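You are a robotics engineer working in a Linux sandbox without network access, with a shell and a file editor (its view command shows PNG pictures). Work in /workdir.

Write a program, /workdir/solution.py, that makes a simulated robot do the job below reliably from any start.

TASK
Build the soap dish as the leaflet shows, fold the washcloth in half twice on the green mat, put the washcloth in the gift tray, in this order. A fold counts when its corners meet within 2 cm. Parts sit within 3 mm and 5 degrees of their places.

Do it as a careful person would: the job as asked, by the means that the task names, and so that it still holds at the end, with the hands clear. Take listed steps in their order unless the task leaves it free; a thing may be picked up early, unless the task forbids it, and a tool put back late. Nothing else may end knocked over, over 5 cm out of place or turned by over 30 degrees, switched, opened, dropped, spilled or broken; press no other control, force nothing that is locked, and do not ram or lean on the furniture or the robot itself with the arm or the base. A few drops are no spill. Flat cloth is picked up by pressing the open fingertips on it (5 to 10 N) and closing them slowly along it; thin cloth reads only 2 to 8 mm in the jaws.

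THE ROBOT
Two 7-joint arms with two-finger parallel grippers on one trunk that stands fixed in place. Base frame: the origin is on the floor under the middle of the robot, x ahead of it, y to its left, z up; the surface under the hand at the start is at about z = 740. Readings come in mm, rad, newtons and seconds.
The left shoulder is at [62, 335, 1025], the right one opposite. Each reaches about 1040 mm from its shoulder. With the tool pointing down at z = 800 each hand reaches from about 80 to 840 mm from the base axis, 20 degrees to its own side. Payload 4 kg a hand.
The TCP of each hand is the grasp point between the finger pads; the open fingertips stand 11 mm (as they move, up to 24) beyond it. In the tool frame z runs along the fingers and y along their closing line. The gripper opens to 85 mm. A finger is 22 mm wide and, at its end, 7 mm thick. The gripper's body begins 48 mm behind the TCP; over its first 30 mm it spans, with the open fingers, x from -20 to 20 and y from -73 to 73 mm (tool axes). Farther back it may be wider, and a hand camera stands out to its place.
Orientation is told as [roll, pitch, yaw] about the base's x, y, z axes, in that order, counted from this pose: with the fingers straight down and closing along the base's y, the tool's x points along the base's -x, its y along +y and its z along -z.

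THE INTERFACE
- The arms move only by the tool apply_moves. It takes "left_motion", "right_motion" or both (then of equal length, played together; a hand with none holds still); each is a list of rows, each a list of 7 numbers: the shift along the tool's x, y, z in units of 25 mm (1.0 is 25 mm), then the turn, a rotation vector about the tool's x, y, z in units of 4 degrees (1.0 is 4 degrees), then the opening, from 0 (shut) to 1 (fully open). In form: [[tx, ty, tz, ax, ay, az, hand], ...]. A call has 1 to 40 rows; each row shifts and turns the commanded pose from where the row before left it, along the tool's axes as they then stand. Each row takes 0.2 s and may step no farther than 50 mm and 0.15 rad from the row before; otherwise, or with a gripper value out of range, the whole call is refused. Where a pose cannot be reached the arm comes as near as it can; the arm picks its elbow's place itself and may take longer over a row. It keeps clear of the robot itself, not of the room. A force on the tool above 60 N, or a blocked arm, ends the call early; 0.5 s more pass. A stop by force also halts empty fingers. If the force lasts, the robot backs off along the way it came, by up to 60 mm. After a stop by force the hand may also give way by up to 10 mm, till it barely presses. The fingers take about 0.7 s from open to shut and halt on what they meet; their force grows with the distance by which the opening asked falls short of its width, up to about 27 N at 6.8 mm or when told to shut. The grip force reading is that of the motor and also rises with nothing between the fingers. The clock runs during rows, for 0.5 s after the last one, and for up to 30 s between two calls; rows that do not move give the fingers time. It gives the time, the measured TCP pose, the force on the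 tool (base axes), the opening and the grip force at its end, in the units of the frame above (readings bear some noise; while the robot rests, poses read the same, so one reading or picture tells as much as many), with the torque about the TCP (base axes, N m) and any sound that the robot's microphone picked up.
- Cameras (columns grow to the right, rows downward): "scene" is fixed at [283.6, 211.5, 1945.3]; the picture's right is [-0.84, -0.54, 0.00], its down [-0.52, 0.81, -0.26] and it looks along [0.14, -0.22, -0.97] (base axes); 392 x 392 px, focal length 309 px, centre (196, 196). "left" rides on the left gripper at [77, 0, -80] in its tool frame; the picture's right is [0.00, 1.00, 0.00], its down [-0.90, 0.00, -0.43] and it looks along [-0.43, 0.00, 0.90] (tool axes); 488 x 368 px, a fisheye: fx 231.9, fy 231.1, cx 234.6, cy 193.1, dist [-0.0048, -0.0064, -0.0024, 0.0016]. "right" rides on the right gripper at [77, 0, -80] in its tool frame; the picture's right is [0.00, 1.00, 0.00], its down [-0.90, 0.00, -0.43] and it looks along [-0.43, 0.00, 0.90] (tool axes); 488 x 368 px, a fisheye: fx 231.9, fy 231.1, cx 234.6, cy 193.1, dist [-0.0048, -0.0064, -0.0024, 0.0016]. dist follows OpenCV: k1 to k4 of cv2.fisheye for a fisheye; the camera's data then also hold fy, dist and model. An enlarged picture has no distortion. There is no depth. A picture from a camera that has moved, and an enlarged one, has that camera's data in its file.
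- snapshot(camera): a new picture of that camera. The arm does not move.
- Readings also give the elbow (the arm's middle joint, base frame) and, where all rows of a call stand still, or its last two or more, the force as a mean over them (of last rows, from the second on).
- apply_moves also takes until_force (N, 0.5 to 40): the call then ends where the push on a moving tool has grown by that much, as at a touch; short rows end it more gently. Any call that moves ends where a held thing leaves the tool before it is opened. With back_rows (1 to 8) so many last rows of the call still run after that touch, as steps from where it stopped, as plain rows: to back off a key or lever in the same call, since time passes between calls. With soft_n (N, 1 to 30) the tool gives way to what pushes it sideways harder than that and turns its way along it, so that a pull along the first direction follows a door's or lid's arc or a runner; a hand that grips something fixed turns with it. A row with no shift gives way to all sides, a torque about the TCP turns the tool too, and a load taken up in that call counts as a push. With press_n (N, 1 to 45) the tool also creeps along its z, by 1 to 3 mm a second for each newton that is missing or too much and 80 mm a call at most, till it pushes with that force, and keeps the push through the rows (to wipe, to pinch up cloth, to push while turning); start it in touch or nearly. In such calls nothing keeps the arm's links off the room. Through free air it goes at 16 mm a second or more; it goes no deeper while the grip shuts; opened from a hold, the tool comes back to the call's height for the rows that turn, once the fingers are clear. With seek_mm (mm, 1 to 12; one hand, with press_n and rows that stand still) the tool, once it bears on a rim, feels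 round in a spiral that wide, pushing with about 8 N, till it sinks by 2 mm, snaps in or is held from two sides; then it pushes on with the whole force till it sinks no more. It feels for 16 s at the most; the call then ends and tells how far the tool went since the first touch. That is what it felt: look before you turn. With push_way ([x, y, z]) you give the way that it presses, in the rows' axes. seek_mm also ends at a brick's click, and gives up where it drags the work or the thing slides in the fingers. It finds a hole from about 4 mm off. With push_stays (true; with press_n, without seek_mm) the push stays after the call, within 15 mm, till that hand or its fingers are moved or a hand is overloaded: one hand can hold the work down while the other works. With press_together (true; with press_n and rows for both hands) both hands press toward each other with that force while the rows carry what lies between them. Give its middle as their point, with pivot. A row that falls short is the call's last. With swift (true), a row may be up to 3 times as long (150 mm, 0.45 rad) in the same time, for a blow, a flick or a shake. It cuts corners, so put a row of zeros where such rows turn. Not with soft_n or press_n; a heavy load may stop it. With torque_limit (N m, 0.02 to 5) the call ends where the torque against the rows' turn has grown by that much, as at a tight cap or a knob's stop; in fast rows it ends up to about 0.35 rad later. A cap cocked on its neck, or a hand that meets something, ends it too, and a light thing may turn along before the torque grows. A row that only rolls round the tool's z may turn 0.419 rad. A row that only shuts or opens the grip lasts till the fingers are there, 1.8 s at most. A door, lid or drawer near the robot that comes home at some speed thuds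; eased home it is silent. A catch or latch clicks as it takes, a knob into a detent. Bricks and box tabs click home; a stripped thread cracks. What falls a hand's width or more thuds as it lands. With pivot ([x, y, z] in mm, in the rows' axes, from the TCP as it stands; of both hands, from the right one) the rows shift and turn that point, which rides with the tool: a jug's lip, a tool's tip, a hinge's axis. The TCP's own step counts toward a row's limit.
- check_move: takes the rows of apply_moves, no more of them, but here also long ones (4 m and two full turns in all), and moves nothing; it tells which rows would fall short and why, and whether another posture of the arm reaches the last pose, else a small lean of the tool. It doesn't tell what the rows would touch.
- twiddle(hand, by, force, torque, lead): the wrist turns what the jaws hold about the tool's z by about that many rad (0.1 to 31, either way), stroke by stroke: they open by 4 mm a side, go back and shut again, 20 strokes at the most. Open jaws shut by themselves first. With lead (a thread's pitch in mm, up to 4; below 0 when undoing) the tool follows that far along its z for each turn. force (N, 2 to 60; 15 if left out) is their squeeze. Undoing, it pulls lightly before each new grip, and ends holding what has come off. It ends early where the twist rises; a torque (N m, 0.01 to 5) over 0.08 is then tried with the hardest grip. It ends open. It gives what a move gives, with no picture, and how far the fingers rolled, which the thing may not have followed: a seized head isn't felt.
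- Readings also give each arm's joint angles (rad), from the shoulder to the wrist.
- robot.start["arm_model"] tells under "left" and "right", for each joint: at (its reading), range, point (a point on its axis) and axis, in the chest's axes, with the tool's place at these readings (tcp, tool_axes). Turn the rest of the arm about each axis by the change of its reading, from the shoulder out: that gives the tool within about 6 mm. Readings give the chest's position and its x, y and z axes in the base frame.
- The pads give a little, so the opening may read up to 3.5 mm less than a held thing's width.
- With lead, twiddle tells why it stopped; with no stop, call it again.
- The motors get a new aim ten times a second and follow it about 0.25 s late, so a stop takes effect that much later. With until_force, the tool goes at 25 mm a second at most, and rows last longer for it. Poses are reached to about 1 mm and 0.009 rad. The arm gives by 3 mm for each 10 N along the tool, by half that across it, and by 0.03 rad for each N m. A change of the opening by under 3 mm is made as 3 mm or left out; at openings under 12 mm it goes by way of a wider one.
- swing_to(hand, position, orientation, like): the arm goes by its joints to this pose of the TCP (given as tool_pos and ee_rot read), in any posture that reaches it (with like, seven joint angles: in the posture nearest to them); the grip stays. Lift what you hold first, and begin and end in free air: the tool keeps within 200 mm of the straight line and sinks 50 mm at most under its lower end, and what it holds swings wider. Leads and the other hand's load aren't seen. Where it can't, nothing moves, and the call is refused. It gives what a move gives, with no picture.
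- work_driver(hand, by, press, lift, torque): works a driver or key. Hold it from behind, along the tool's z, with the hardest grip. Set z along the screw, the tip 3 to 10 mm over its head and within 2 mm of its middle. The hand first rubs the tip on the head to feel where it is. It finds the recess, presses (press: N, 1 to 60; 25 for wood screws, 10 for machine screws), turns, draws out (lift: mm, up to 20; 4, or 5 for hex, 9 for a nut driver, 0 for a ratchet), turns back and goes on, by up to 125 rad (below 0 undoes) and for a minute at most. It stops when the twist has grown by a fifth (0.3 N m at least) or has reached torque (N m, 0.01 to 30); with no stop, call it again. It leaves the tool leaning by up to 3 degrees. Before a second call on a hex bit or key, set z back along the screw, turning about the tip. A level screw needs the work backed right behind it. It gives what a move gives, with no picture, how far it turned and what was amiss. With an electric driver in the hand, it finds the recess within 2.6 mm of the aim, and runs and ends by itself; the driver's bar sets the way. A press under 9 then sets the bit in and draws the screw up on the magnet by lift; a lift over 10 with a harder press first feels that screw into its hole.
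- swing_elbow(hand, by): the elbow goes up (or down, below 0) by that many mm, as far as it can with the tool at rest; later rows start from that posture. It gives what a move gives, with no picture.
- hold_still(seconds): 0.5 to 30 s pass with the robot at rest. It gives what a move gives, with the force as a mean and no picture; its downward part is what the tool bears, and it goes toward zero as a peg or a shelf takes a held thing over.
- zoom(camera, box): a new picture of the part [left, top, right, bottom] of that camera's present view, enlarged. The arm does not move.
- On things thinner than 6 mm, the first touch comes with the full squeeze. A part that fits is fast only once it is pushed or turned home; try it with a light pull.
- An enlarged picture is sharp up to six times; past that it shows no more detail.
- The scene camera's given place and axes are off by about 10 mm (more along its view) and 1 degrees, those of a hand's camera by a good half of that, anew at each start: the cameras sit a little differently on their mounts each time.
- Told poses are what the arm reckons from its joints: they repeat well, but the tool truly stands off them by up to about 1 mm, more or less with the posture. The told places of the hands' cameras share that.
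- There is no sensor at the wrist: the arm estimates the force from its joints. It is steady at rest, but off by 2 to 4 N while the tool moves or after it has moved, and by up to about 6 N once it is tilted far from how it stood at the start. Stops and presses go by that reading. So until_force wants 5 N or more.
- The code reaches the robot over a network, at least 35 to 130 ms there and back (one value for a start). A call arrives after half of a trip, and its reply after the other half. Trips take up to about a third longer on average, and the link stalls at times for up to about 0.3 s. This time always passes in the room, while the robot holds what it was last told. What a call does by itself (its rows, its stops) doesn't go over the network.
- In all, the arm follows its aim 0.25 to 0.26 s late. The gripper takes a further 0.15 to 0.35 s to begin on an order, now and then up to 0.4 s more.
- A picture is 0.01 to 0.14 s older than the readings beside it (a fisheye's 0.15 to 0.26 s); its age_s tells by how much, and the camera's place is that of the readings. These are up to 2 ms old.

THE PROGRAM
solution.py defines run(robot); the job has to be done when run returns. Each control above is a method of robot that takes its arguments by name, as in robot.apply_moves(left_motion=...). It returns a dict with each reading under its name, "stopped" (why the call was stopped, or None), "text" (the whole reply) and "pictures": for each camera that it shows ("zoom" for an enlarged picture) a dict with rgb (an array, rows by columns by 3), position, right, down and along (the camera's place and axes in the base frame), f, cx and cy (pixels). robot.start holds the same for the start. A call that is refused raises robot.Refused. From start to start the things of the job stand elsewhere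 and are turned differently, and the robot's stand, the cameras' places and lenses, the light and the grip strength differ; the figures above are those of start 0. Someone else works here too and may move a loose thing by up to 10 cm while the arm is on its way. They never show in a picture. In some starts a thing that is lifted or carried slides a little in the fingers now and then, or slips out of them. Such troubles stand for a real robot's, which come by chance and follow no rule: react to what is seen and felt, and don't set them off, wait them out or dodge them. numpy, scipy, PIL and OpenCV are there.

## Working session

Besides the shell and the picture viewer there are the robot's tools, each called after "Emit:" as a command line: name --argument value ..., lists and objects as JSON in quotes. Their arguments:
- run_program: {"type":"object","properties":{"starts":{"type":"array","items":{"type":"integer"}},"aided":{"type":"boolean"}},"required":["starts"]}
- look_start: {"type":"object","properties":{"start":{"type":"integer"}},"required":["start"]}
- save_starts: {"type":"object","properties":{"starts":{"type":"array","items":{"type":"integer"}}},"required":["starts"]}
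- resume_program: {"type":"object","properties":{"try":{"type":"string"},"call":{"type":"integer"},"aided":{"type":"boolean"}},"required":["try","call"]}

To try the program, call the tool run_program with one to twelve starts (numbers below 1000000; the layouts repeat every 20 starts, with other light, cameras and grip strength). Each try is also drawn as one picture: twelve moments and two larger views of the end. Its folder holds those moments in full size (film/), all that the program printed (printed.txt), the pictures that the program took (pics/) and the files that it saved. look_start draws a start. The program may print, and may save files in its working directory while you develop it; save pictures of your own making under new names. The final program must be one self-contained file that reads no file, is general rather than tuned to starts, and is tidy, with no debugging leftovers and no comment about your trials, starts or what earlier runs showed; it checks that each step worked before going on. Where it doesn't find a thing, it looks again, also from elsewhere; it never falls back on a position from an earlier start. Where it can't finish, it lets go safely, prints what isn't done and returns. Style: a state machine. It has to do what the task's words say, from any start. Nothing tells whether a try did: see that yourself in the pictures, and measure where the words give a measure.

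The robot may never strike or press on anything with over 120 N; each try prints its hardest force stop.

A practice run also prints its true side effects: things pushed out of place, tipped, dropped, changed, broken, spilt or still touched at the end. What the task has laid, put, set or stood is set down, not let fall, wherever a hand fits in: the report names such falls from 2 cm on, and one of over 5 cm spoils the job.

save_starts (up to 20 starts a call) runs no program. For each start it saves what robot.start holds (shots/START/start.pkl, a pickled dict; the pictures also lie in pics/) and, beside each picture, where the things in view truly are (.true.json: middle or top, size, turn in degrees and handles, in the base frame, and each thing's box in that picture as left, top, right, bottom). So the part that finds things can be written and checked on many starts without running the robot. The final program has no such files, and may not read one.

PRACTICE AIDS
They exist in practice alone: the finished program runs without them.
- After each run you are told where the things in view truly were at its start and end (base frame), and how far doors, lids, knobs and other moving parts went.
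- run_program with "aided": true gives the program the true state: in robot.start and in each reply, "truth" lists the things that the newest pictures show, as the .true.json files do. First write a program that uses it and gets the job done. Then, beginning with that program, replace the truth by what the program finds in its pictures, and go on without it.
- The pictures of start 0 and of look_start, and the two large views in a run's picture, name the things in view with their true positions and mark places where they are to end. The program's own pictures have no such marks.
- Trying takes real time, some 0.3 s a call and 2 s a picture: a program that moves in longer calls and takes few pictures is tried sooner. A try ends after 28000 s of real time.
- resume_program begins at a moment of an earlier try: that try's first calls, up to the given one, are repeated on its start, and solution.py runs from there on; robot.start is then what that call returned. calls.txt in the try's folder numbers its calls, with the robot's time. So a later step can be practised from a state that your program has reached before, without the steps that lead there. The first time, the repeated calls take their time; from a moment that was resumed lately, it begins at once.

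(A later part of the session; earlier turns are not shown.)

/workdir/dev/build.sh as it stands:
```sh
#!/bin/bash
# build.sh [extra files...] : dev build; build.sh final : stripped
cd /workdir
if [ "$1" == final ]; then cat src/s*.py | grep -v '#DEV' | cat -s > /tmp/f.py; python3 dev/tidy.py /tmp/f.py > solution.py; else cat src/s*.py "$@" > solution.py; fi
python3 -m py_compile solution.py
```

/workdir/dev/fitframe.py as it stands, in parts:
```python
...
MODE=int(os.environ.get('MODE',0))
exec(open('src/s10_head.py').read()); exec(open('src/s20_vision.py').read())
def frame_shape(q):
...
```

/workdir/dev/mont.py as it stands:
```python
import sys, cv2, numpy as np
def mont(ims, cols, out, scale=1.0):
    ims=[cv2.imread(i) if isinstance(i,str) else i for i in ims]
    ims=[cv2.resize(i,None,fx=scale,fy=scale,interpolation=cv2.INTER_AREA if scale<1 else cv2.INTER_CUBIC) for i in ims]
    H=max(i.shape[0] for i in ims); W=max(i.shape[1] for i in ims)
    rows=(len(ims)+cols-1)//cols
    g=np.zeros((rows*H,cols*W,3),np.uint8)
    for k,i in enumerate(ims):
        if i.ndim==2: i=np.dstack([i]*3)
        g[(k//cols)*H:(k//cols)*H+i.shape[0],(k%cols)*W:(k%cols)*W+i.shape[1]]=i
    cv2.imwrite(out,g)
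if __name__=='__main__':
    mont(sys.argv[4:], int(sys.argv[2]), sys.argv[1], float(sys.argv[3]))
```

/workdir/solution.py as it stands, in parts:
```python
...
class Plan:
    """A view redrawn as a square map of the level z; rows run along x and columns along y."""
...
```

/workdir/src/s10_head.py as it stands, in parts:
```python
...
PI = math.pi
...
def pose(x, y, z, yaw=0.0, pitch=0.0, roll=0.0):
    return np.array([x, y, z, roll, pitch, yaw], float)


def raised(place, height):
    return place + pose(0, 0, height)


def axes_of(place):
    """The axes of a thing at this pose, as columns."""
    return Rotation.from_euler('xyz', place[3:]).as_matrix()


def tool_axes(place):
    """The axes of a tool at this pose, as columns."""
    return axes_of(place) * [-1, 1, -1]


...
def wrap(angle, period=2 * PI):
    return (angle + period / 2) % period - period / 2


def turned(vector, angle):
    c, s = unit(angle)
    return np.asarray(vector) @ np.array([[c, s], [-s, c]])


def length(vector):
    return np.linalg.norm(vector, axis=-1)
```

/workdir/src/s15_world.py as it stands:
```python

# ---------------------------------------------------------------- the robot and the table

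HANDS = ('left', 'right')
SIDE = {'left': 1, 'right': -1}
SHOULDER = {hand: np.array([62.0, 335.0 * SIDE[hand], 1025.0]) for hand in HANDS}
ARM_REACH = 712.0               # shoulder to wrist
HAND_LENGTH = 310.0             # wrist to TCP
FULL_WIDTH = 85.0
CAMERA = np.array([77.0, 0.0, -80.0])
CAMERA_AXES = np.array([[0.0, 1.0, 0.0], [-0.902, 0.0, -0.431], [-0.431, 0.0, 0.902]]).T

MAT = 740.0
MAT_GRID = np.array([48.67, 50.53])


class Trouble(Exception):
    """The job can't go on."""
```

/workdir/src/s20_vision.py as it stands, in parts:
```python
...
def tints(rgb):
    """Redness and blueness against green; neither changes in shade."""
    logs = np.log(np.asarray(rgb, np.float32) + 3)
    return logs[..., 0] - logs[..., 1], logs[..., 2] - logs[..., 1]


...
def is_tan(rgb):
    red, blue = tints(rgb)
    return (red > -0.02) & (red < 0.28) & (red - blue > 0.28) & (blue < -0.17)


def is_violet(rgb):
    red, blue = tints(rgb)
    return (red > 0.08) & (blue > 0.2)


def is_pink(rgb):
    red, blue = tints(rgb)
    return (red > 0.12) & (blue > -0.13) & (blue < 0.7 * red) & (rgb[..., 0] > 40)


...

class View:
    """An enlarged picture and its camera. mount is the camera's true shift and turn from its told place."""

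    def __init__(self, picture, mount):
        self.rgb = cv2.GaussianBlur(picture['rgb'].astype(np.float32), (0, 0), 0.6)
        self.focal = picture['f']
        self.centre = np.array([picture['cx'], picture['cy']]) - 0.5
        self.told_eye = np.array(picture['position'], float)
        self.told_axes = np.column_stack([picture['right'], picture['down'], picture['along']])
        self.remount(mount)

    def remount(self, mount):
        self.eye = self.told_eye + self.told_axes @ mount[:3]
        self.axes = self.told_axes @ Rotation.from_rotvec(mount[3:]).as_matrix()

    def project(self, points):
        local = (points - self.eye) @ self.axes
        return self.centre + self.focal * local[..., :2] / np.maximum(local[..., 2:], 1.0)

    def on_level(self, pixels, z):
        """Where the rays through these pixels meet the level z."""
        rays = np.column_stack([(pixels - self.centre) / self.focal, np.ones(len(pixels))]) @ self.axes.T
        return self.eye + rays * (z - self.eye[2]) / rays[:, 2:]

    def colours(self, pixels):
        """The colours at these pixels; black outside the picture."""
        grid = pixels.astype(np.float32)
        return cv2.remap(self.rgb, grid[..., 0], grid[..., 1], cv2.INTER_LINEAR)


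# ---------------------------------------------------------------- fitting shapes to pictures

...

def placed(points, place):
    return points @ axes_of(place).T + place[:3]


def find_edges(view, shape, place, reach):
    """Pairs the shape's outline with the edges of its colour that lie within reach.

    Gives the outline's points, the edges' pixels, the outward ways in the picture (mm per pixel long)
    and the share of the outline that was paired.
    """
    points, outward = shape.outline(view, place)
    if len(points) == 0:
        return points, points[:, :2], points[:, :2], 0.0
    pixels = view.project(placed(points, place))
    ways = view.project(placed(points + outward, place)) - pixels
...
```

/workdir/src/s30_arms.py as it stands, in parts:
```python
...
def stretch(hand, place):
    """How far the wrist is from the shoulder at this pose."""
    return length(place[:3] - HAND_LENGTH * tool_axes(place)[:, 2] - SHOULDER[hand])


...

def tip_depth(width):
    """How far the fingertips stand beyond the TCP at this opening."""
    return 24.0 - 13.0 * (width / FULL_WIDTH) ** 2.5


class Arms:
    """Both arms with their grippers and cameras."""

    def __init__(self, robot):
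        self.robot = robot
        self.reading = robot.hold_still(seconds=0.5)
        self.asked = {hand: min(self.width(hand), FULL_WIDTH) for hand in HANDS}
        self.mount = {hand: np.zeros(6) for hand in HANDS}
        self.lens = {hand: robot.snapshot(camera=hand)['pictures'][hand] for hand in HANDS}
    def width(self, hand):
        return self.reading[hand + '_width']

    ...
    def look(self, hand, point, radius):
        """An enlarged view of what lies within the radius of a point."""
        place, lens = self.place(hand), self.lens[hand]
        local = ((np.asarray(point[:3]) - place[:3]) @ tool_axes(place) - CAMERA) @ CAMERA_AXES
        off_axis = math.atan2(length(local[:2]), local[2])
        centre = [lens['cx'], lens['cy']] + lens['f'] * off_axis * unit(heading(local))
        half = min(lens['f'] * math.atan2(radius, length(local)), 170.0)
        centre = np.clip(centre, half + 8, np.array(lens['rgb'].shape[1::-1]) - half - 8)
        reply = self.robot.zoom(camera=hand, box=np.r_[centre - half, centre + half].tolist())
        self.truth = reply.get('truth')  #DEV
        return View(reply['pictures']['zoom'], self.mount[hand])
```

```bash
cd /workdir
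python3 - <<'EOF'
s=open('src/s10_head.py').read()
s+='''
def placed(points, place):
    """Points given in a thing's own axes, in the base frame."""
    return points @ axes_of(place).T + place[:3]


def follow(place, start, end):
    """Where a pose goes that is fixed to a thing which moves from start to end."""
    turn = axes_of(end) @ axes_of(start).T
    roll, pitch, yaw = Rotation.from_matrix(turn @ axes_of(place)).as_euler('xyz')
    rough = place[5] + end[5] - start[5]
    return pose(*(end[:3] + turn @ (place[:3] - start[:3])), rough + wrap(yaw - rough), pitch, roll)

'''
open('src/s10_head.py','w').write(s)
s=open('src/s20_vision.py').read()
s=s[:s.index('# ---------------------------------------------------------------- fitting shapes')]
s=s.replace("def __init__(self, picture, mount):","def __init__(self, picture, mount, tool, width):\n        self.tool, self.width = tool, width")
s=s.replace('''    def colours(self, pixels):''','''    def behind_fingers(self, points):
        """Which points the camera's own gripper hides."""
        axes, inner, tip = tool_axes(self.tool), self.width / 2 - 0.3, tip_depth(self.width) + 2
        boxes = [[[-12.5, side * inner, -100], [12.5, side * (inner + 14), tip]] for side in (-1, 1)]
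        boxes += [[[-20, side * (inner + 2), -100], [20, side * 80, tip - 35]] for side in (-1, 1)]
        boxes.append([[-40, -40, -150], [22, 40, -46]])
        return rays_meet(np.sort(boxes, axis=1), (self.eye - self.tool[:3]) @ axes, (points - self.tool[:3]) @ axes)

    def colours(self, pixels):''')
s=s.replace('''class View:''','''def rays_meet(boxes, eye, points):
    """Which rays from the eye through the points meet any of the boxes."""
    rays = (points - eye)[:, None, :]
    rays = np.where(abs(rays) < 1e-9, 1e-9, rays)
    first, second = (boxes[:, 0] - eye) / rays, (boxes[:, 1] - eye) / rays
    enter, leave = np.minimum(first, second).max(2), np.maximum(first, second).min(2)
    return ((enter < leave) & (leave > 0)).any(1)


class View:''')
open('src/s20_vision.py','w').write(s.rstrip()+'\n\n')
s=open('src/s30_arms.py').read()
a=s.index('def tip_depth'); b=s.index('class Arms')
tip=s[a:b]; s=s[:a]+'''def within_reach(hand, place):
    """This pose, pitched no more than the arm needs to reach it; None if that doesn't help."""
    for pitch in sorted(np.arange(-0.55, 0.56, 0.05), key=abs):
        leaning = place + pose(0, 0, 0, pitch=pitch)
        if stretch(hand, leaning) <= ARM_REACH:
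            return leaning
    return None


'''+s[b:]
s=s.replace("self.mount[hand])","self.mount[hand], place, self.width(hand))")
open('src/s30_arms.py','w').write(s)
s=open('src/s15_world.py').read()
s=s.replace("class Trouble",tip+"class Trouble")
open('src/s15_world.py','w').write(s)
EOF
cat > src/s27_shapes.py <<'EOF'

# ---------------------------------------------------------------- rigid things

class Shape:
    """A rigid thing made of boxes (pairs of opposite corners), with tests for its colour and its background."""

    def __init__(self, boxes, colour, backing, spacing, skip_foot=False):
        self.boxes = np.sort(np.array(boxes, float), axis=1)
        self.colour, self.backing = colour, backing
        self.top = self.boxes[:, 1, 2].max()
        points, ways = [], []
        for box, axis in itertools.product(self.boxes, range(3)):
            count = math.ceil((box[1, axis] - box[0, axis]) / spacing)
            steps = box[0, axis] + (np.arange(count) + 0.5) / count * (box[1, axis] - box[0, axis])
            for one, other in itertools.product(box[:, (axis + 1) % 3], box[:, (axis + 2) % 3]):
                edge = np.column_stack([steps, np.full(count, one), np.full(count, other)])
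                points.append(np.roll(edge, axis, axis=1))
                ways.append(np.tile(np.eye(3)[axis], (count, 1)))
        points, ways = np.concatenate(points), np.concatenate(ways)
        keep = points[:, 2] > self.boxes[:, 0, 2].min() + (5 if skip_foot else -1)
        self.points, self.ways = points[keep], ways[keep]

    def outline(self, view, place):
        """Points of the outline that the view shows, and the outward ways there, in the shape's axes."""
        eye = (view.eye - place[:3]) @ axes_of(place)
        outward = np.cross(self.ways, self.points - eye)
        outward /= length(outward)[:, None] + 1e-9
        before, after = (rays_meet(self.boxes, eye, self.points + step * outward) for step in (-0.2, 0.2))
        outward *= np.where(before, 1, -1)[:, None]
        points, outward = self.points[before != after], outward[before != after]
        beyond = placed(points + 1.5 * outward, place)
        shown = (rays_meet(self.boxes, eye, points - 1.5 * outward) & ~rays_meet(self.boxes, eye, points + 1.5 * outward)
                 & ~view.behind_fingers(beyond) & view.shows(beyond))
        return points[shown], outward[shown]

    def stencil(self, yaw, grain):
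        """A filter that answers 1 where a plan's mask looks like the shape turned by yaw."""
        count = math.ceil((length(self.boxes[..., :2]).max() + 10) / grain)
        local = turned(np.stack(np.mgrid[-count:count + 1, -count:count + 1], -1) * grain, -yaw)[..., None, :]
        gap = np.maximum(self.boxes[:, 0, :2] - local, local - self.boxes[:, 1, :2]).max(-1).min(-1)
        inside, around = gap <= 0, (gap > 5) & (gap < 10)
        return (inside / inside.sum() - around / around.sum()).astype(np.float32)

    def candidates(self, view, centre, half, z):
        """Rough poses at the height z at which the view shows something like this shape, the likeliest first."""
        plan = Plan(view, centre, half, z + self.top, 2.0)
        mask = self.colour(plan.rgb).astype(np.float32)
        yaws = np.arange(36) * PI / 36
        scores = np.array([cv2.filter2D(mask, -1, self.stencil(yaw, 2.0), borderType=cv2.BORDER_CONSTANT)
                           for yaw in yaws])
        best, found = cv2.GaussianBlur(scores.max(0), (0, 0), 0.8), []
        while best.max() > 0.45 and len(found) < 12:
            cell = np.unravel_index(best.argmax(), best.shape)
            found.append(pose(*plan.xy[cell], z, yaws[scores[:, cell[0], cell[1]].argmax()]))
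            local = abs(turned(plan.xy - plan.xy[cell], -found[-1][5]))
            best[(local < self.boxes[:, 1, :2].max(0) + [15, 7]).all(-1)] = 0
        return found

    def edges(self, view, place, reach):
        """For each point of the outline, the edge of the shape's colour within reach of it, if there is one."""
        points, outward = self.outline(view, place)
        if len(points) < 12:
            return None
        pixels = view.project(placed(points, place))
        ways = view.project(placed(points + outward, place)) - pixels
        scale = length(ways)[:, None] + 1e-9
        ways /= scale
        margin = 3
        half = int(np.clip(reach * np.median(scale), 2, 60)) + margin
        steps = np.arange(-half, half + 1)
        middle = steps[margin:-margin]
        strips = view.colours(pixels[:, None] + steps[None, :, None] * ways[:, None])
        tint = np.stack(tints(strips), -1)
        score = length(tint[:, 4:] - tint[:, :-4])[:, 1:-1] * (1 - 0.5 * abs(middle) / half)
        score *= self.colour(strips)[:, :-2 * margin] & self.backing(strips)[:, 2 * margin:]
        best = score.argmax(1)
        hues = strips[np.arange(len(points))[:, None], best[:, None] + np.arange(2 * margin + 1)]
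        hues -= hues.mean(-1, keepdims=True)
        contrast = hues[:, :1] - hues[:, -1:]
        share = ((hues - hues[:, -1:]) * contrast).sum(-1) / ((contrast ** 2).sum(-1) + 1e-9)
        offset = middle[best] - margin - 0.5 + np.clip(share, 0, 1).sum(1)
        return points, outward, pixels + offset[:, None] * ways, ways / scale, score.max(1) > 0.08

    def fit(self, view, guess, slack, reach):
        """Moves a pose till the outline lies on the picture's edges; slack tells how far each part may be off.

        Gives the pose and a grade from 0 to 1: the share of the outline that matches, on its worst side.
        """
        free, place = slack > 0, guess.copy()

        def misses(values):
            place[free] = guess[free] + values * slack[free]
            return ((view.project(placed(points, place)) - edges) * ways).sum(1)

        values = np.zeros(free.sum())
        for span in (reach, reach, reach / 2, 2.0, 1.2):
            pairs = self.edges(view, place, span)
            if pairs is None or pairs[-1].sum() < 12:
                return guess, 0.0
            points, outward, edges, ways, found = pairs
            values = least_squares(lambda x: np.r_[misses(x)[found], x], values, loss='soft_l1',
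                                   f_scale=max(0.25, span / 5), max_nfev=12).x
            miss = abs(misses(values))
        matched = found & (miss < max(0.7, 1.2 * np.median(length(ways))))
        sides = np.round(np.arctan2(outward[:, 1], outward[:, 0]) / (PI / 2)) % 4
        shares = [matched[sides == side].mean() for side in range(4) if (sides == side).sum() >= 5]
        return place, min(shares + [matched.mean(), 0.25 * len(shares)] if len(shares) < 3 else shares)


def block(size, colour, spacing):
    half = np.array(size) / 2
    return Shape([[-half, half]], colour, lambda rgb: ~colour(rgb), spacing)


def frame_boxes():
    boxes = []
    for side in (-1, 1):
        boxes.append([[-81, side * 34.3, 0], [81, side * 39, 17]])
        boxes.append([[-81, side * 22.2, 0], [81, side * 34.3, POCKET_FLOOR]])
        boxes.append([[side * 69, -22.2, 0], [side * 79, 22.2, 8.8]])
        for start, end in zip([-81] + [u + 6.8 for u in POCKETS], [u - 6.8 for u in POCKETS] + [81]):
            boxes.append([[start, side * 22.2, POCKET_FLOOR], [end, side * 34.3, 17]])
    return boxes


POCKETS = (-65, -39, -13, 13, 39, 65)
POCKET_FLOOR = 10.0
TRAY_FLOOR = 745.0
FRAME = Shape(frame_boxes(), is_brown, is_green, 2.0, skip_foot=True)
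SLAT = block((66.6, 11.9, 18), is_tan, 1.0)
TOPPLED_SLAT = block((66.6, 17.9, 12), is_tan, 1.0)
SOAP = block((77.4, 51.4, 25), is_violet, 1.5)

LYING = pose(20, 20, 1, 0.3)                # slack of a thing that lies flat at a known height
LOOSE = pose(20, 20, 5, 0.3, 0.2)           # ... that may lie on something
HELD = pose(10, 10, 3, 0.01, 0.1)           # ... that is in the fingers


def seat(frame, pocket):
    """The pose of a slat in this pocket of the frame."""
    return pose(*placed(np.array([pocket, 0, POCKET_FLOOR + SLAT.top]), frame), frame[5] + PI / 2)


def soap_seat(frame):
    return raised(frame, POCKET_FLOOR + 2 * SLAT.top + SOAP.top)

EOF
python3 - <<'EOF'
s=open('src/s20_vision.py').read()
s=s.replace('''    def on_level(''','''    def shows(self, points):
        """Which points lie within the picture."""
        pixels = self.project(points)
        return ((pixels > 4) & (pixels < np.array(self.rgb.shape[1::-1]) - 5)).all(-1)

    def on_level(''')
open('src/s20_vision.py','w').write(s)
EOF
cat > dev/off.py <<'EOF'
import glob,pickle,json,sys,os
sys.path.insert(0,'/workdir/dev')
from mont import mont
exec(''.join(open(f).read() for f in sorted(glob.glob('/workdir/src/s*.py'))))
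np.set_printoptions(precision=2,suppress=True,linewidth=200)
def overlay(view,items,k=2):
    im=cv2.resize(view.rgb[...,::-1].clip(0,255).astype(np.uint8),None,fx=k,fy=k,interpolation=cv2.INTER_CUBIC)
    for shape,place in items:
        p,_=shape.outline(view,place)
        for u in view.project(placed(p,place)): cv2.circle(im,(int((u[0]*k+(k-1)/2)*8),int((u[1]*k+(k-1)/2)*8)),8,(0,255,255),-1,cv2.LINE_AA,3)
    return im
EOF
cat > dev/t1.py <<'EOF'
from off import *
import time
mounts={0:[0.96,2.01,-12.36,.5,-.53,.35],1:[-4.7,-1.49,-1.85,.74,.17,.31],4:[.16,-4.08,1.08,-.47,-.18,.15],10:[-.93,-.16,-2.5,.32,.15,.2]}
ims=[]
for s,m in mounts.items():
    m=np.r_[m[:3],np.radians(m[3:])]
    d=pickle.load(open(f'runs/011_start{s}/data.pkl','rb')); T=d['truth']
    V={n:View(p,m,p['pose'],p['width']) for n,p in d['pics'].items() if 'model' not in p}
    def err(pl,name):
        t=min((t for t in T if name in t['name']),key=lambda t:length(pl[:2]-t['centre'][:2]))
        return np.r_[pl[:2]-t['centre'][:2],pl[2],math.degrees(wrap(pl[5]-math.radians(t['yaw']),PI)),math.degrees(pl[4])].round(1)
    t0=time.time(); items=[]
    for sh,z,name in((FRAME,MAT,'frame'),(SLAT,754,'slat'),(SOAP,757.5,'soap bar')):
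        for c in sh.candidates(V['surveyz'],(560,-300),330,z):
            pl,g=sh.fit(V['surveyz'],c,LYING,8); print(s,name,err(c,name),err(pl,name),'%.2f'%g); items.append((sh,pl))
    print('time',time.time()-t0)
    ims.append(overlay(V['surveyz'],items,1))
    t=[t for t in T if t['name']=='wooden slat'][0]; g0=pose(*t['centre'],math.radians(t['yaw']))
    pl,g=SLAT.fit(V['hover'],g0,LOOSE,6); print(' hover',err(pl,'slat'),g, TOPPLED_SLAT.fit(V['hover'],raised(g0,-3),LOOSE,6)); ims.append(overlay(V['hover'],[(SLAT,pl)],1))
    pl[2]=754; pl[4]=0
    for n in('grip','lift','over','in'):
        h=follow(pl,V['grip'].tool,V[n].tool); p2,g=SLAT.fit(V[n],h,HELD,4); print('  ',n,(p2-h)[:3]@axes_of(h),np.degrees((p2-h)[3:]),'%.2f'%g)
        if n=='over':
            t=[t for t in T if 'frame' in t['name']][0]; fr,g=FRAME.fit(V[n],pose(*t['centre'][:2],MAT,math.radians(t['yaw'])),LYING,5); print('   frame',err(fr,'frame'),g)
            ims.append(overlay(V[n],[(SLAT,p2),(FRAME,fr)],1))
    fr,g=FRAME.fit(V['after'],fr,LYING,5); r=[SLAT.fit(V['after'],seat(fr,u),LOOSE,3) for u in POCKETS]
    print('   after',g,[((p-seat(fr,u)).round(2),round(g,2)) for (p,g),u in zip(r,POCKETS) if g>0])
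    ims.append(overlay(V['after'],[(SLAT,p) for p,g in r if g>0]+[(FRAME,fr)],1))
mont(ims,4,'v/a.png',0.85)
EOF
python3 dev/t1.py
```

```text
0 frame [  2.  -2. 740.   2.   0.] [ -0.5  -1.2 741.1   0.2   0. ] 0.85
0 slat [  0.   2. 754.  -3.   0.] [  4.2  -6.4 738.2  -1.9   0. ] 0.83
0 slat [ -1.   0. 754.  -3.   0.] [  3.6  -4.6 737.4  -1.2   0. ] 0.92
0 slat [ -1.  -2. 754.  -3.   0.] [  4.3   4.1 737.9   0.5   0. ] 0.92
0 slat [ -1.   0. 754.  -3.   0.] [  3.5  -2.1 739.8  -0.9   0. ] 0.92
0 slat [ -1.  -2. 754.  -3.   0.] [  4.1   1.9 738.5  -0.1   0. ] 0.92
0 slat [  94. -150.  754.   -3.    0.] [ 106.3 -199.3  695.6   -3.9    0. ] 0.00
0 slat [ -1.   0. 754.  -3.   0.] [  2.6  -0.6 745.9  -0.3   0. ] 0.92
0 slat [-215.  208.  754.   87.    0.] [-214.4  208.3  761.7   86.8    0. ] 0.00
0 slat [ -70. -150.  754.   -3.    0.] [ -70. -150.  754.   -3.    0.] 0.00
0 slat [-226. -194.  754.   87.    0.] [-225.3 -186.5  757.8   88.     0. ] 0.00
0 slat [-224.  -12.  754.   82.    0.] [-225.4  -37.2  756.7   87.3    0. ] 0.00
0 slat [-150. -150.  754.   -3.    0.] [-194.1 -205.8  686.1   -3.3    0. ] 0.00
0 soap bar [ -5.   -1.  757.5  -3.    0. ] [  4.3  -0.6 748.9  -0.1   0. ] 0.95
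time 1.5103225708007812
 hover [  0.   -1.5 753.   -0.4   0.4] 1.0 (array([ 558.3 , -217.49,  682.87,    0.  ,    0.04,   -3.09]), np.float64(0.0))
   grip [ 0.97 -2.23 -1.35] [0.   0.09 0.13] 1.00
   lift [ 0.97 -2.5  -2.06] [ 0.   -0.71 -0.94] 1.00
   over [ 0.1  -2.31  1.14] [ 0.   -1.11 -0.  ] 0.80
   frame [ -0.1  -0.5 740.5   0.2   0. ] 0.5384615384615384
   in [ 1.3  -2.42  0.89] [0.   3.31 0.01] 0.00
   after 0.7661290322580645 [(array([-14.7 ,  12.54, -19.64,   0.  ,   0.27,   0.14]), np.float64(0.03)), (array([ 1.67, -0.12,  5.78,  0.  , -0.17, -0.  ]), np.float64(0.93))]
1 frame [  3.  -1. 740.  -1.   0.] [  0.6  -0.6 741.7  -0.4   0. ] 0.78
1 slat [  0.   2. 754.   2.   0.] [ -0.8  -4.3 742.7  -0.6   0. ] 0.97
1 slat [ 190. -168.  754.   12.    0.] [ 218.  -232.7  680.2   11.6    0. ] 0.03
1 slat [  0.   0. 754.   2.   0.] [ -1.2  -4.1 737.6   0.3   0. ] 0.97
1 slat [-258.  189.  754.  -78.    0.] [-293.   248.3  706.8  -78.6    0. ] 0.00
1 slat [  1.  -1. 754.   2.   0.] [  0.   -1.1 750.    0.2   0. ] 1.00
1 slat [-220. -214.  754.  -83.    0.] [-221.6 -205.1  753.9  -78.8    0. ] 0.00
1 slat [-128. -168.  754.   12.    0.] [-175.4 -223.8  691.1   11.1    0. ] 0.07
1 slat [  70. -168.  754.   12.    0.] [  94.1 -232.6  679.2   11.4    0. ] 0.00
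1 slat [ -10. -168.  754.   12.    0.] [ -35.5 -236.9  672.9   11.7    0. ] 0.00
1 slat [ -64. -168.  754.   12.    0.] [-102.6 -229.9  682.9   11.6    0. ] 0.10
1 slat [ 120. -168.  754.   12.    0.] [ 154.8 -238.3  670.6   11.2    0. ] 0.03
1 slat [ -1.   0. 754.   2.   0.] [  0.    0.1 750.8   0.3   0. ] 0.92
1 soap bar [ -2.   -1.  757.5   2.    0. ] [  4.3  -1.6 746.   -0.6   0. ] 0.88
time 1.451720952987671
 hover [ -0.9  -0.2 752.2   0.4  -0.1] 1.0 (array([ 509.45, -195.79,  684.49,    0.  ,    0.01,    2.94]), np.float64(0.0))
   grip [-0.12 -0.52 -1.06] [ 0.    0.06 -0.61] 1.00
   lift [ 0.28 -0.79 -1.21] [ 0.   -0.99 -0.42] 1.00
   over [-1.03 -0.5   0.1 ] [ 0.    1.01 -0.45] 0.85
   frame [  0.7   0.2 740.   -0.6   0. ] 0.5714285714285714
   in [-0.84 -0.34  6.19] [ 0.   -6.99  0.08] 0.71
   after 0.8333333333333334 [(array([ 1.52,  0.03,  5.52,  0.  , -0.17,  0.01]), np.float64(0.91))]
4 frame [  1.  -6. 740.  -1.   0.] [  0.2  -2.  741.4  -0.4   0. ] 0.91
4 slat [ -2.  -2. 754.   0.   0.] [  6.8   0.9 738.6  -0.1   0. ] 1.00
4 slat [ -2.  -2. 754.   0.   0.] [  7.8   3.7 735.6   0.1   0. ] 1.00
4 slat [ -2.  -4. 754.   0.   0.] [  7.7   6.3 735.7   0.7   0. ] 0.92
4 slat [ -2.  -2. 754.   0.   0.] [  4.   -1.3 748.3  -0.    0. ] 0.96
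4 slat [ -2.  -4. 754.   0.   0.] [  7.5   8.1 736.7   1.9   0. ] 0.63
4 slat [  0.  -4. 754.   0.   0.] [  7.6  10.4 736.1   2.4   0. ] 0.63
4 slat [  44. -160.  754.    0.    0.] [  42.  -164.7  754.    -0.7    0. ] 0.07
4 slat [-214. -296.  754.  -90.    0.] [-201.6 -252.3  798.4  -89.6    0. ] 0.00
4 slat [-146. -160.  754.    0.    0.] [-165.4 -164.3  754.     0.     0. ] 0.00
4 slat [ -96. -160.  754.    0.    0.] [ -85.1 -163.9  752.8    0.2    0. ] 0.00
4 slat [ -46. -160.  754.    0.    0.] [ -38.  -164.3  753.1   -0.     0. ] 0.09
4 slat [-212. -100.  754.  -90.    0.] [-201.8  -93.2  797.    89.8    0. ] 0.00
time 1.4703361988067627
 hover [  0.5  -1.6 752.9  -0.   -0.7] 0.8043478260869565 (array([ 566.82, -111.61,  688.15,    0.  ,    0.11,   -3.15]), np.float64(0.0))
   grip [ 1.17 -0.61 -1.2 ] [0.   0.07 0.13] 0.98
   lift [ 1.06 -0.95 -1.46] [ 0.   -0.35  0.07] 1.00
   over [ 0.25 -0.73 -0.52] [0.   1.02 0.09] 0.92
   frame [  0.4  -0.9 740.2  -0.5   0. ] 0.6428571428571429
   in [ 0.44 -0.94 -0.08] [0.   1.57 0.11] 0.00
   after 0.6666666666666666 [(array([-54.71,  40.61, -73.27,   0.  ,   0.16,   0.09]), np.float64(0.06)), (array([-3.08, -0.28,  2.67,  0.  , -0.23,  0.  ]), np.float64(0.93))]
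10 frame [ -1.   1. 740.   1.   0.] [ -0.8  -0.5 740.9   0.3   0. ] 0.94
10 slat [-213.  228.  754.   85.    0.] [-213.  228.  754.   85.    0.] 0.00
10 slat [ -8.   3. 754.  -5.   0.] [ 10.7 -10.2 728.9  -0.6   0. ] 0.80
10 slat [-213.  -24.  754.   85.    0.] [-199.9  -31.5  847.    84.9    0. ] 0.00
10 slat [ -9.   5. 754.  -5.   0.] [ 12.1 -13.7 726.3  -0.    0. ] 0.62
10 slat [ -7.   1. 754.  -5.   0.] [ 11.2  -8.1 727.7  -0.7   0. ] 0.96
10 slat [-218.  -31.  754.   85.    0.] [-208.6   -5.2  833.9   85.     0. ] 0.00
10 slat [ -4.   1. 754.  -5.   0.] [  7.7  -4.  736.1  -0.8   0. ] 0.92
10 slat [-215.  278.  754.   85.    0.] [-198.8  186.7  852.7   84.5    0. ] 0.00
10 slat [ -4.   1. 754.  -5.   0.] [  0.4  -1.3 753.2  -0.4   0. ] 0.83
10 slat [ -5.   0. 754.  -5.   0.] [  0.6   0.  751.4   0.3   0. ] 0.67
10 slat [-222.   -5.  754.   85.    0.] [-207.5  -35.1  838.8   85.5    0. ] 0.00
time 1.42787504196167
 hover [ -1.8   0.6 752.3   0.   -0.2] 1.0 (array([ 628.78, -274.12,  698.1 ,    0.  ,   -0.29,   -3.06]), np.float64(0.0))
   grip [ 0.19  0.42 -1.23] [0.   0.32 0.71] 1.00
   lift [-0.25 -0.27 -1.12] [0.   0.44 0.05] 0.92
   over [-0.92  0.05  1.31] [ 0.   -1.82  0.1 ] 0.81
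   frame [ -1.   -0.5 739.7   0.4   0. ] 0.6153846153846154
   in [ 0.52 -0.18  0.28] [0.   5.61 0.02] 0.67
   after 0.8333333333333334 [(array([ 0.2 , -0.05,  3.35,  0.  , -0.13, -0.01]), np.float64(0.83))]
```

View /workdir/v/a.png

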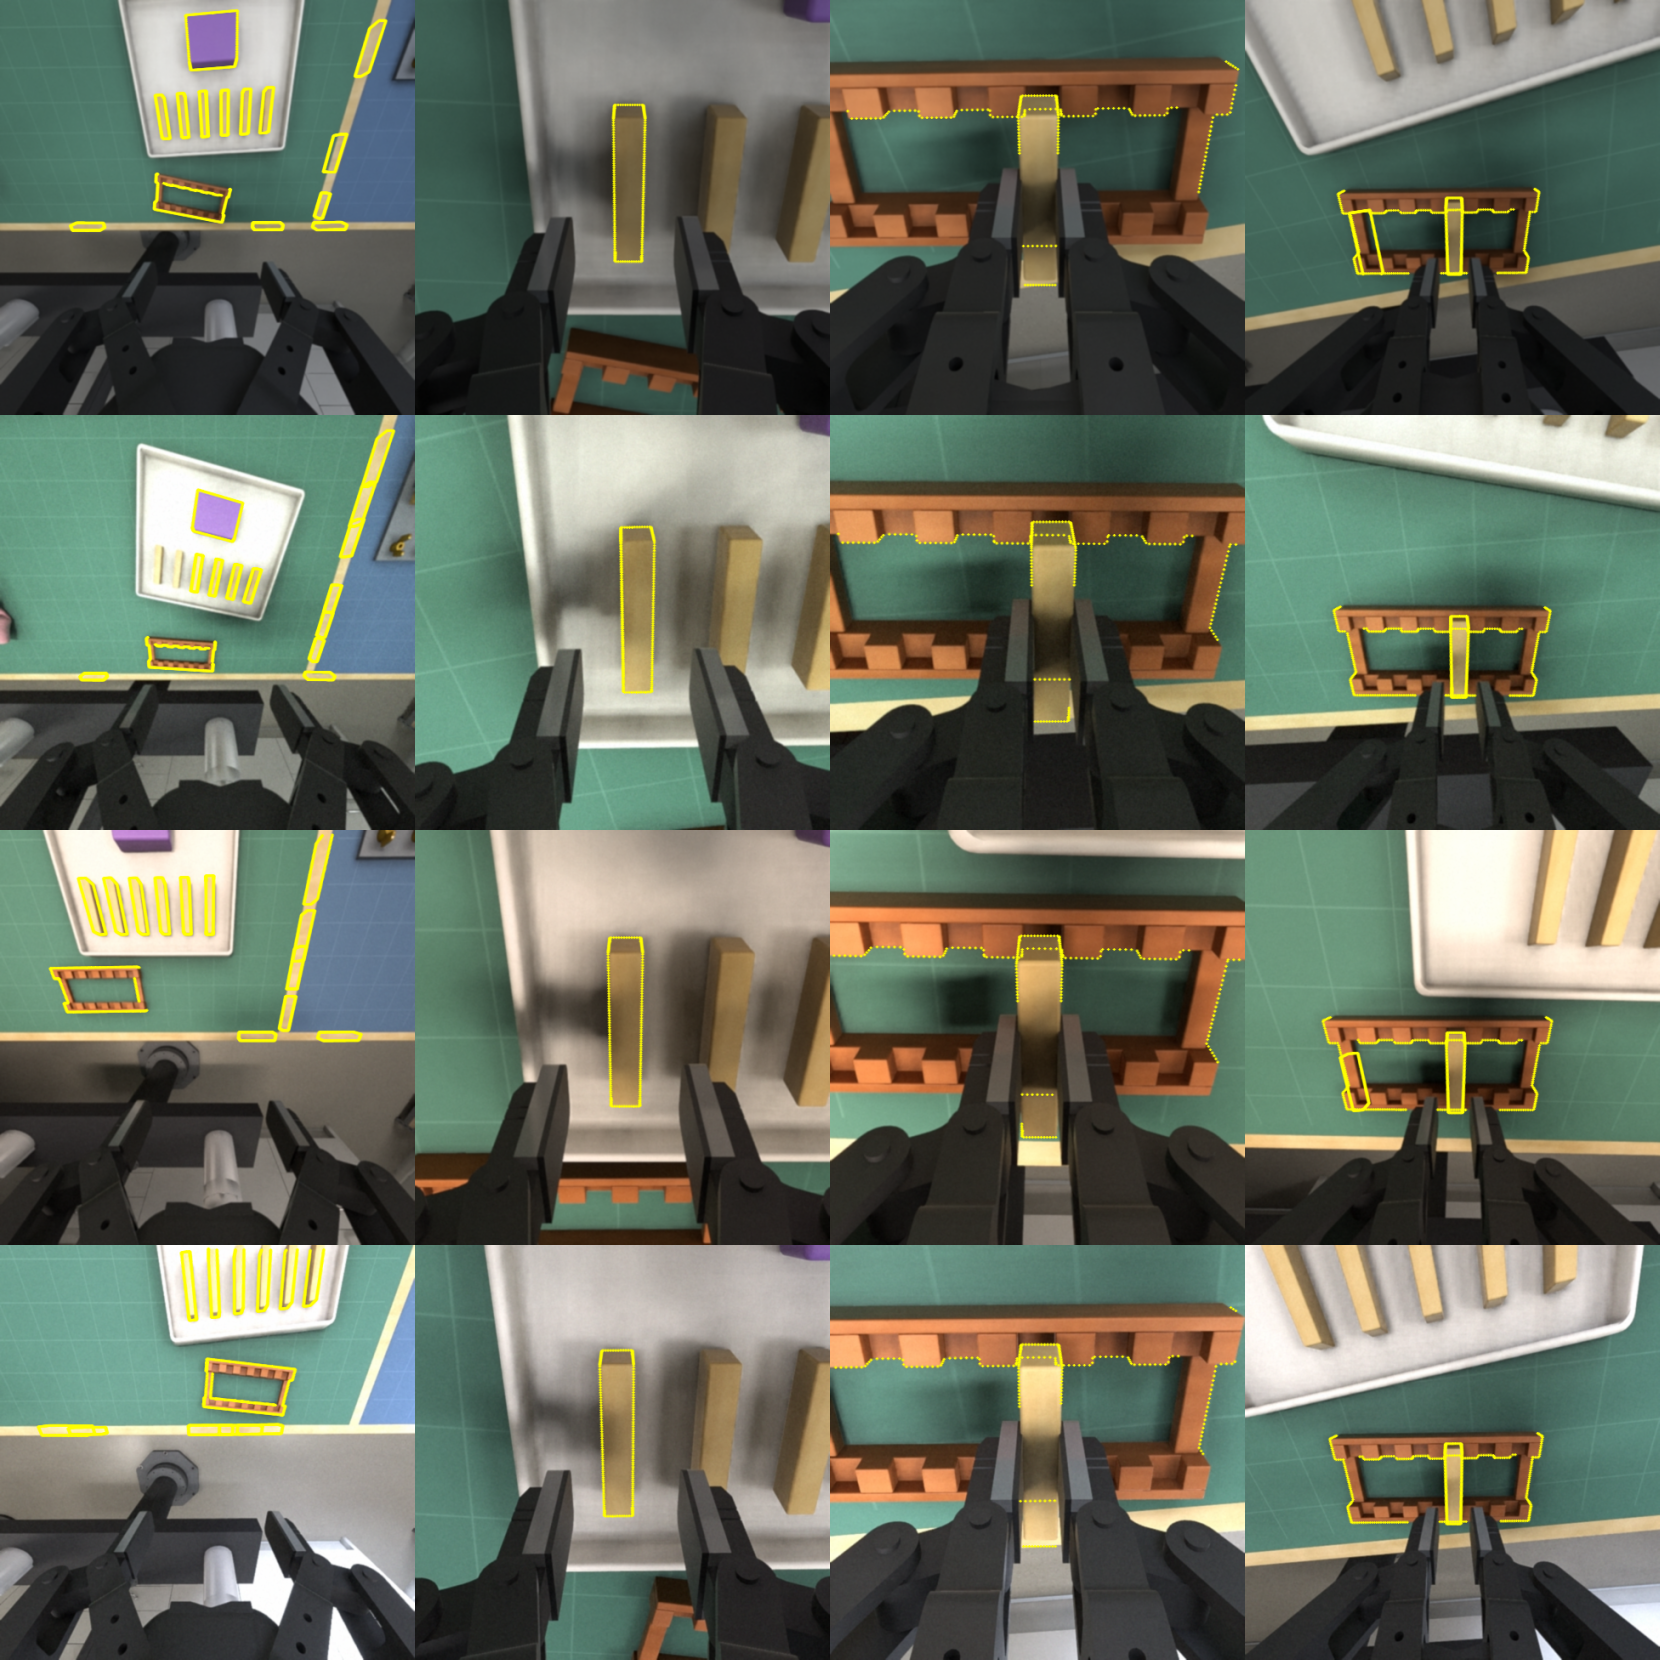

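```bash
cd /workdir && python3 - <<'EOF'
s=open('src/s27_shapes.py').read()
a=s.index('    def stencil('); b=s.index('def frame_boxes')
s=s[:a]+'''    def stencils(self, yaw, grain):
        """Filters that average a plan over the shape's footprint, turned by yaw, and over a band around it."""
        count = math.ceil((length(self.boxes[..., :2]).max() + 14) / grain)
        local = turned(np.stack(np.mgrid[-count:count + 1, -count:count + 1], -1) * grain, -yaw)[..., None, :]
        gap = np.maximum(self.boxes[:, 0, :2] - local, local - self.boxes[:, 1, :2]).max(-1).min(-1)
        return [(part / part.sum()).astype(np.float32) for part in (gap <= 0, (gap > 5) & (gap < 11))]

    def candidates(self, view, centre, half, z):
        """Rough poses at the height z at which the view shows something like this shape, the likeliest first."""
        grain = 2.0 if self.boxes.max() < 100 else 4.0
        plan = Plan(view, centre, half, z + self.top, grain)
        masks = [(test(plan.rgb) | self.cover(plan.rgb)).astype(np.float32) for test in (self.colour, self.backing)]
        yaws = np.arange(36) * PI / 36
        scores = np.array([sum(cv2.filter2D(mask, -1, stencil, borderType=cv2.BORDER_CONSTANT)
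                               for mask, stencil in zip(masks, self.stencils(yaw, grain))) - 1 for yaw in yaws])
        best, found = cv2.GaussianBlur(scores.max(0), (0, 0), 0.8), []
        while best.max() > 0.45 and len(found) < 16:
            cell = np.unravel_index(best.argmax(), best.shape)
            found.append(pose(*plan.xy[cell], z, yaws[scores[:, cell[0], cell[1]].argmax()]))
            local = abs(turned(plan.xy - plan.xy[cell], -found[-1][5]))
            best[(local < self.boxes[:, 1, :2].max(0) + [15, 7]).all(-1)] = 0
        return found

    def edges(self, view, place, reach):
        """Pairs the outline with the edges of the shape's colour that lie within reach of it.

        Gives the points, their outward ways, the edges' pixels, the ways in the picture (a pixel's width
        long, in mm), and which points have an edge. Points under a cover are left out.
        """
        points, outward = self.outline(view, place)
        if len(points) < 12:
            return None
        pixels = view.project(placed(points, place))
        ways = view.project(placed(points + outward, place)) - pixels
        scale = length(ways)[:, None] + 1e-9
        ways /= scale
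        margin = 3
        half = int(np.clip(reach * np.median(scale), 2, 60)) + margin
        steps = np.arange(-half, half + 1)
        middle = steps[margin:-margin]
        strips = view.colours(pixels[:, None] + steps[None, :, None] * ways[:, None])
        tint = np.stack(tints(strips), -1)
        score = length(tint[:, 4:] - tint[:, :-4])[:, 1:-1] * (1 - 0.5 * abs(middle) / half)
        score *= self.colour(strips)[:, :-2 * margin] & self.backing(strips)[:, 2 * margin:]
        best, found = score.argmax(1), score.max(1) > 0.08
        hues = strips[np.arange(len(points))[:, None], best[:, None] + np.arange(2 * margin + 1)]
        hues -= hues.mean(-1, keepdims=True)
        contrast = hues[:, :1] - hues[:, -1:]
        share = ((hues - hues[:, -1:]) * contrast).sum(-1) / ((contrast ** 2).sum(-1) + 1e-9)
        offset = middle[best] - margin - 0.5 + np.clip(share, 0, 1).sum(1)
        bare = found | ~self.cover(strips[:, half + margin])
        return [part[bare] for part in (points, outward, pixels + offset[:, None] * ways, ways / scale, found)]

    def fit(self, view, guess, slack, reach):
        """Moves a pose till the outline lies on the picture's edges; slack tells how far each part may be off.

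        Gives the pose and a grade from 0 to 1: the share of the outline that matches, on its third best side.
        """
        def misses(change):
            return ((view.project(placed(points, guess + change * slack)) - edges) * ways).sum(1)

        change = np.zeros(6)
        for span in (reach, reach, reach / 2, 2.0, 1.2):
            pairs = self.edges(view, guess + change * slack, span)
            if pairs is None or pairs[-1].sum() < 12:
                return guess, 0.0
            points, outward, edges, ways, found = pairs
            tolerance = max(span / 2, 1.2 * np.median(length(ways)))
            for _ in range(5):
                miss = misses(change)
                slopes = np.column_stack([(misses(change + 1e-3 * step) - miss) / 1e-3 for step in np.eye(6)])
                weighted = slopes.T * found / (1 + (2 * miss / tolerance) ** 2)
                change -= np.linalg.solve(weighted @ slopes + np.eye(6), weighted @ miss + change)
        matched = found & (abs(misses(change)) < tolerance + 0.1)
        sides = np.round(np.arctan2(outward[:, 1], outward[:, 0]) / (PI / 2)) % 4
        shares = [matched[sides == side].mean() if (sides == side).sum() >= 5 else 0.0 for side in range(4)]
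        return guess + change * slack, sorted(shares)[1]

    def find(self, view, centre, half, z, slack):
        """All poses about a centre at which the view shows this shape."""
        fits = [self.fit(view, guess, slack, 8.0) for guess in self.candidates(view, centre, half, z)]
        return [place for place, grade in fits if grade > GOOD_GRADE]


def block(size, colour, spacing):
    half = np.array(size) / 2
    return Shape([[-half, half]], colour, lambda rgb: ~colour(rgb), is_nothing, spacing)


'''+s[b:]
s=s.replace('''with tests for its colour and its background."""''','''with tests for three kinds of colour:
    its own, that of its background, and that of things which may cover it.
    """''')
s=s.replace("boxes, colour, backing, spacing","boxes, colour, backing, cover, spacing").replace("self.colour, self.backing = colour, backing","self.colour, self.backing, self.cover = colour, backing, cover")
a=s.index('FRAME = Shape'); b=s.index('def seat')
s=s[:a]+'''FRAME = Shape(frame_boxes(), is_brown, is_green, is_part, 2.0, skip_foot=True)
TRAY = Shape([[[-134, -109, 0], [134, 109, 24]]], is_white, is_green, is_goods, 5.0, skip_foot=True)
SLAT = block((66.6, 11.8, 18), is_tan, 1.0)
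TOPPLED_SLAT = block((66.6, 17.8, 12), is_tan, 1.0)
SOAP = block((77.4, 51.4, 25), is_violet, 1.5)

GOOD_GRADE = 0.55
LYING = pose(20, 20, 0.2, 0.3)              # slack of a thing that lies flat at a known height
LOOSE = pose(20, 20, 4, 0.3, 0.1)           # ... that may lie on something
GRIPPED = pose(10, 10, 0.1, 0.01, 0.005)    # ... that sits in the fingers as it was taken
SLIPPED = pose(10, 10, 4, 0.01, 0.2)        # ... that has moved in them


'''+s[b:]
open('src/s27_shapes.py','w').write(s)
s=open('src/s20_vision.py').read()
s=s.replace('def rays_meet','''def is_part(rgb):
    return is_tan(rgb) | is_violet(rgb)


def is_goods(rgb):
    return is_part(rgb) | is_pink(rgb)


def is_nothing(rgb):
    return np.zeros(rgb.shape[:-1], bool)


def rays_meet''')
open('src/s20_vision.py','w').write(s)
s=open('dev/t1.py').read()
s=s.replace("(SOAP,757.5,'soap bar')):","(SOAP,757.5,'soap bar'),(TRAY,MAT,'gift tray')):").replace("name in t['name'])","name in t['name'] and 'centre' in t)")
s=s.replace("""        for c in sh.candidates(V['surveyz'],(560,-300),330,z):
            pl,g=sh.fit(V['surveyz'],c,LYING,8); print(s,name,err(c,name),err(pl,name),'%.2f'%g); items.append((sh,pl))""","""        v=V['tray' if sh in(SLAT,SOAP) else 'surveyz']; F=sh.find(v,(560,-300),330,z,LYING); print(s,name,*[err(p,name) for p in F])""")
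s=s.replace("HELD","GRIPPED").replace("SLAT.fit(V['hover'],g0,LOOSE,6)","SLAT.fit(V['hover'],g0,LYING,6)").replace("TOPPLED_SLAT.fit(V['hover'],raised(g0,-3),LOOSE,6)","TOPPLED_SLAT.fit(V['hover'],raised(g0,-3),LYING,6)[1]").replace("seat(fr,u),LOOSE,3","seat(fr,u),LYING,3")
open('dev/t1.py','w').write(s)
EOF
python3 dev/t1.py
```

```text
0 frame [ -0.7  -1.1 740.1   0.2   0. ]
0 slat [ -1.    0.2 753.9  -2.8   0. ] [ -1.5  -1.6 753.9   1.9   0. ] [ -2.9  -0.9 753.9  -0.1   0. ] [ -2.8  -0.5 753.9  -0.9   0. ]
0 soap bar [  0.6  -0.5 757.3  -0.5   0. ]
0 gift tray
time 2.2505974769592285
 hover [  0.6  -1.5 754.   -0.4   0. ] 0.9787234042553191 0.0
   grip [ 0.81 -2.22 -0.01] [0.   0.04 0.06] 0.94
   lift [ 0.56 -1.92 -0.01] [0.   0.04 0.06] 0.92
   over [ 0.98 -2.33  0.  ] [ 0.   -0.03 -0.01] 0.82
   frame [ -0.3  -0.7 740.    0.2   0. ] 0.9666666666666667
   in [ 2.39 -2.42 -0.01] [0.   0.01 0.01] 0.84
   after 0.9166666666666666 [(array([ 0.02,  0.32, -0.02,  0.  ,  0.  , -0.  ]), np.float64(0.87))]
1 frame [ -0.1  -0.4 740.2  -0.4   0. ]
1 slat [ -1.4   0.1 753.9   3.3   0. ] [ -0.6   0.8 753.9  -1.9   0. ] [ -2.3  -0.9 753.9   3.1   0. ] [ -1.2   1.8 753.9  -1.3   0. ] [ -3.    0.4 753.9   1.2   0. ] [ -3.3   1.2 754.    0.2   0. ]
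1 soap bar [  0.5  -0.  757.3   0.3   0. ]
1 gift tray [  0.1  -0.4 740.8   0.3   0. ]
time 2.1299774646759033
 hover [ -0.1  -0.3 754.    0.4   0. ] 0.9886363636363636 0.0
   grip [ 0.02 -0.41 -0.01] [ 0.    0.06 -0.42] 1.00
   lift [ 0.37 -0.75 -0.01] [ 0.    0.03 -0.33] 1.00
   over [-0.3  -0.25 -0.01] [ 0.    0.06 -0.14] 0.97
   frame [  0.7   0.2 740.   -0.6   0. ] 0.8888888888888888
   in [ 2.23 -0.24  0.  ] [ 0.    0.01 -0.06] 0.65
   after 0.9304347826086956 [(array([ 2.08, -1.77, -0.  ,  0.  ,  0.  , -0.  ]), np.float64(0.02)), (array([ 2.15,  0.25, -0.  ,  0.  ,  0.  ,  0.02]), np.float64(0.03)), (array([0.41, 0.12, 0.02, 0.  , 0.  , 0.01]), np.float64(0.84)), (array([ 2.34, -0.72, -0.  ,  0.  ,  0.  ,  0.01]), np.float64(0.04))]
4 frame [  0.2  -1.2 740.1  -0.4   0. ]
4 slat [ -1.6  -1.7 753.9   2.9   0. ] [ -3.5  -0.8 753.9   0.7   0. ] [ -3.8  -0.1 753.9  -0.3   0. ] [ -2.7   0.8 753.9  -2.1   0. ]
4 soap bar [  0.7  -0.3 757.3  -0.1   0. ]
4 gift tray
time 2.395530939102173
 hover [  1.   -1.6 754.   -0.    0. ] 1.0 0.0
   grip [ 1.01 -0.6  -0.01] [0.   0.05 0.14] 0.98
   lift [ 0.78 -0.95 -0.01] [0.   0.05 0.08] 1.00
   over [ 0.45 -0.73 -0.01] [0.   0.05 0.11] 0.91
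   frame [  0.4  -0.9 740.   -0.5   0. ] 0.9814814814814815
   in [-0.11 -0.93  0.01] [0.   0.   0.09] 0.54
   after 0.9734513274336283 [(array([ 2.47, -2.28, -0.  ,  0.  ,  0.  , -0.  ]), np.float64(0.04)), (array([1.91, 0.3 , 0.  , 0.  , 0.  , 0.04]), np.float64(0.03)), (array([ 0.09, -0.24,  0.02,  0.  ,  0.  ,  0.  ]), np.float64(0.76)), (array([ 1.84, -0.73, -0.  ,  0.  ,  0.  ,  0.  ]), np.float64(0.06))]
10 frame [ -0.8  -0.7 740.2   0.4   0. ]
10 slat [ -1.6   0.  753.9  -2.4   0. ] [ -2.1  -0.7 753.9  -1.9   0. ] [ -2.2  -2.7 753.9   2.1   0. ] [ -4.2  -2.1 753.9   0.3   0. ] [ -4.5  -1.5 753.9  -0.5   0. ]
10 soap bar [ -0.2  -1.5 757.3  -0.1   0. ]
10 gift tray
time 2.2616114616394043
 hover [ -1.1   0.6 754.    0.    0. ] 0.9888888888888889 0.0
   grip [ 0.29  0.31 -0.01] [0.   0.05 0.52] 0.96
   lift [-0.05 -0.31 -0.01] [0.   0.04 0.05] 1.00
   over [0.24 0.03 0.  ] [ 0.   -0.02  0.03] 0.78
   frame [ -0.9  -0.4 740.    0.4   0. ] 0.8823529411764706
   in [-1.5  -0.23  0.  ] [0.   0.   0.03] 0.53
   after 0.9243697478991597 [(array([ 1.23, -1.78, -0.  ,  0.  ,  0.  ,  0.01]), np.float64(0.01)), (array([ 1.27, -0.41, -0.  ,  0.  ,  0.  ,  0.07]), np.float64(0.04)), (array([-0.44,  0.01, -0.02,  0.  ,  0.  , -0.01]), np.float64(0.87)), (array([ 1.55, -1.69, -0.  ,  0.  ,  0.  ,  0.02]), np.float64(0.04))]
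```

```bash
cd /workdir && cat > dev/t2.py <<'EOF'
from off import *
mounts={0:[0.96,2.01,-12.36,.5,-.53,.35],4:[.16,-4.08,1.08,-.47,-.18,.15]}
ims=[]
for s,m in mounts.items():
    m=np.r_[m[:3],np.radians(m[3:])]
    d=pickle.load(open(f'runs/011_start{s}/data.pkl','rb')); T=d['truth']
    V={n:View(p,m,p['pose'],p['width']) for n,p in d['pics'].items() if 'model' not in p}
    v=V['tray']
    tr=[(SLAT,pose(*t['centre'],math.radians(t['yaw']))) for t in T if t['name']=='wooden slat']
    ims.append(overlay(v,tr,3)[600:1200,200:1200]); 
    ims.append((is_tan(cv2.resize(v.rgb,None,fx=3,fy=3))*255).astype(np.uint8)[600:1200,200:1200])
    for c in TRAY.candidates(V['surveyz'],(560,-300),330,MAT): print(c,TRAY.fit(V['surveyz'],c,LYING,8))
mont(ims,2,'v/a.png',0.8)
EOF
python3 dev/t2.py
```

```text
[ 610.   -306.    740.      0.      0.      1.57] (array([ 628.11, -307.52,  740.04,    0.  ,    0.  ,    1.61]), 0.0)
```

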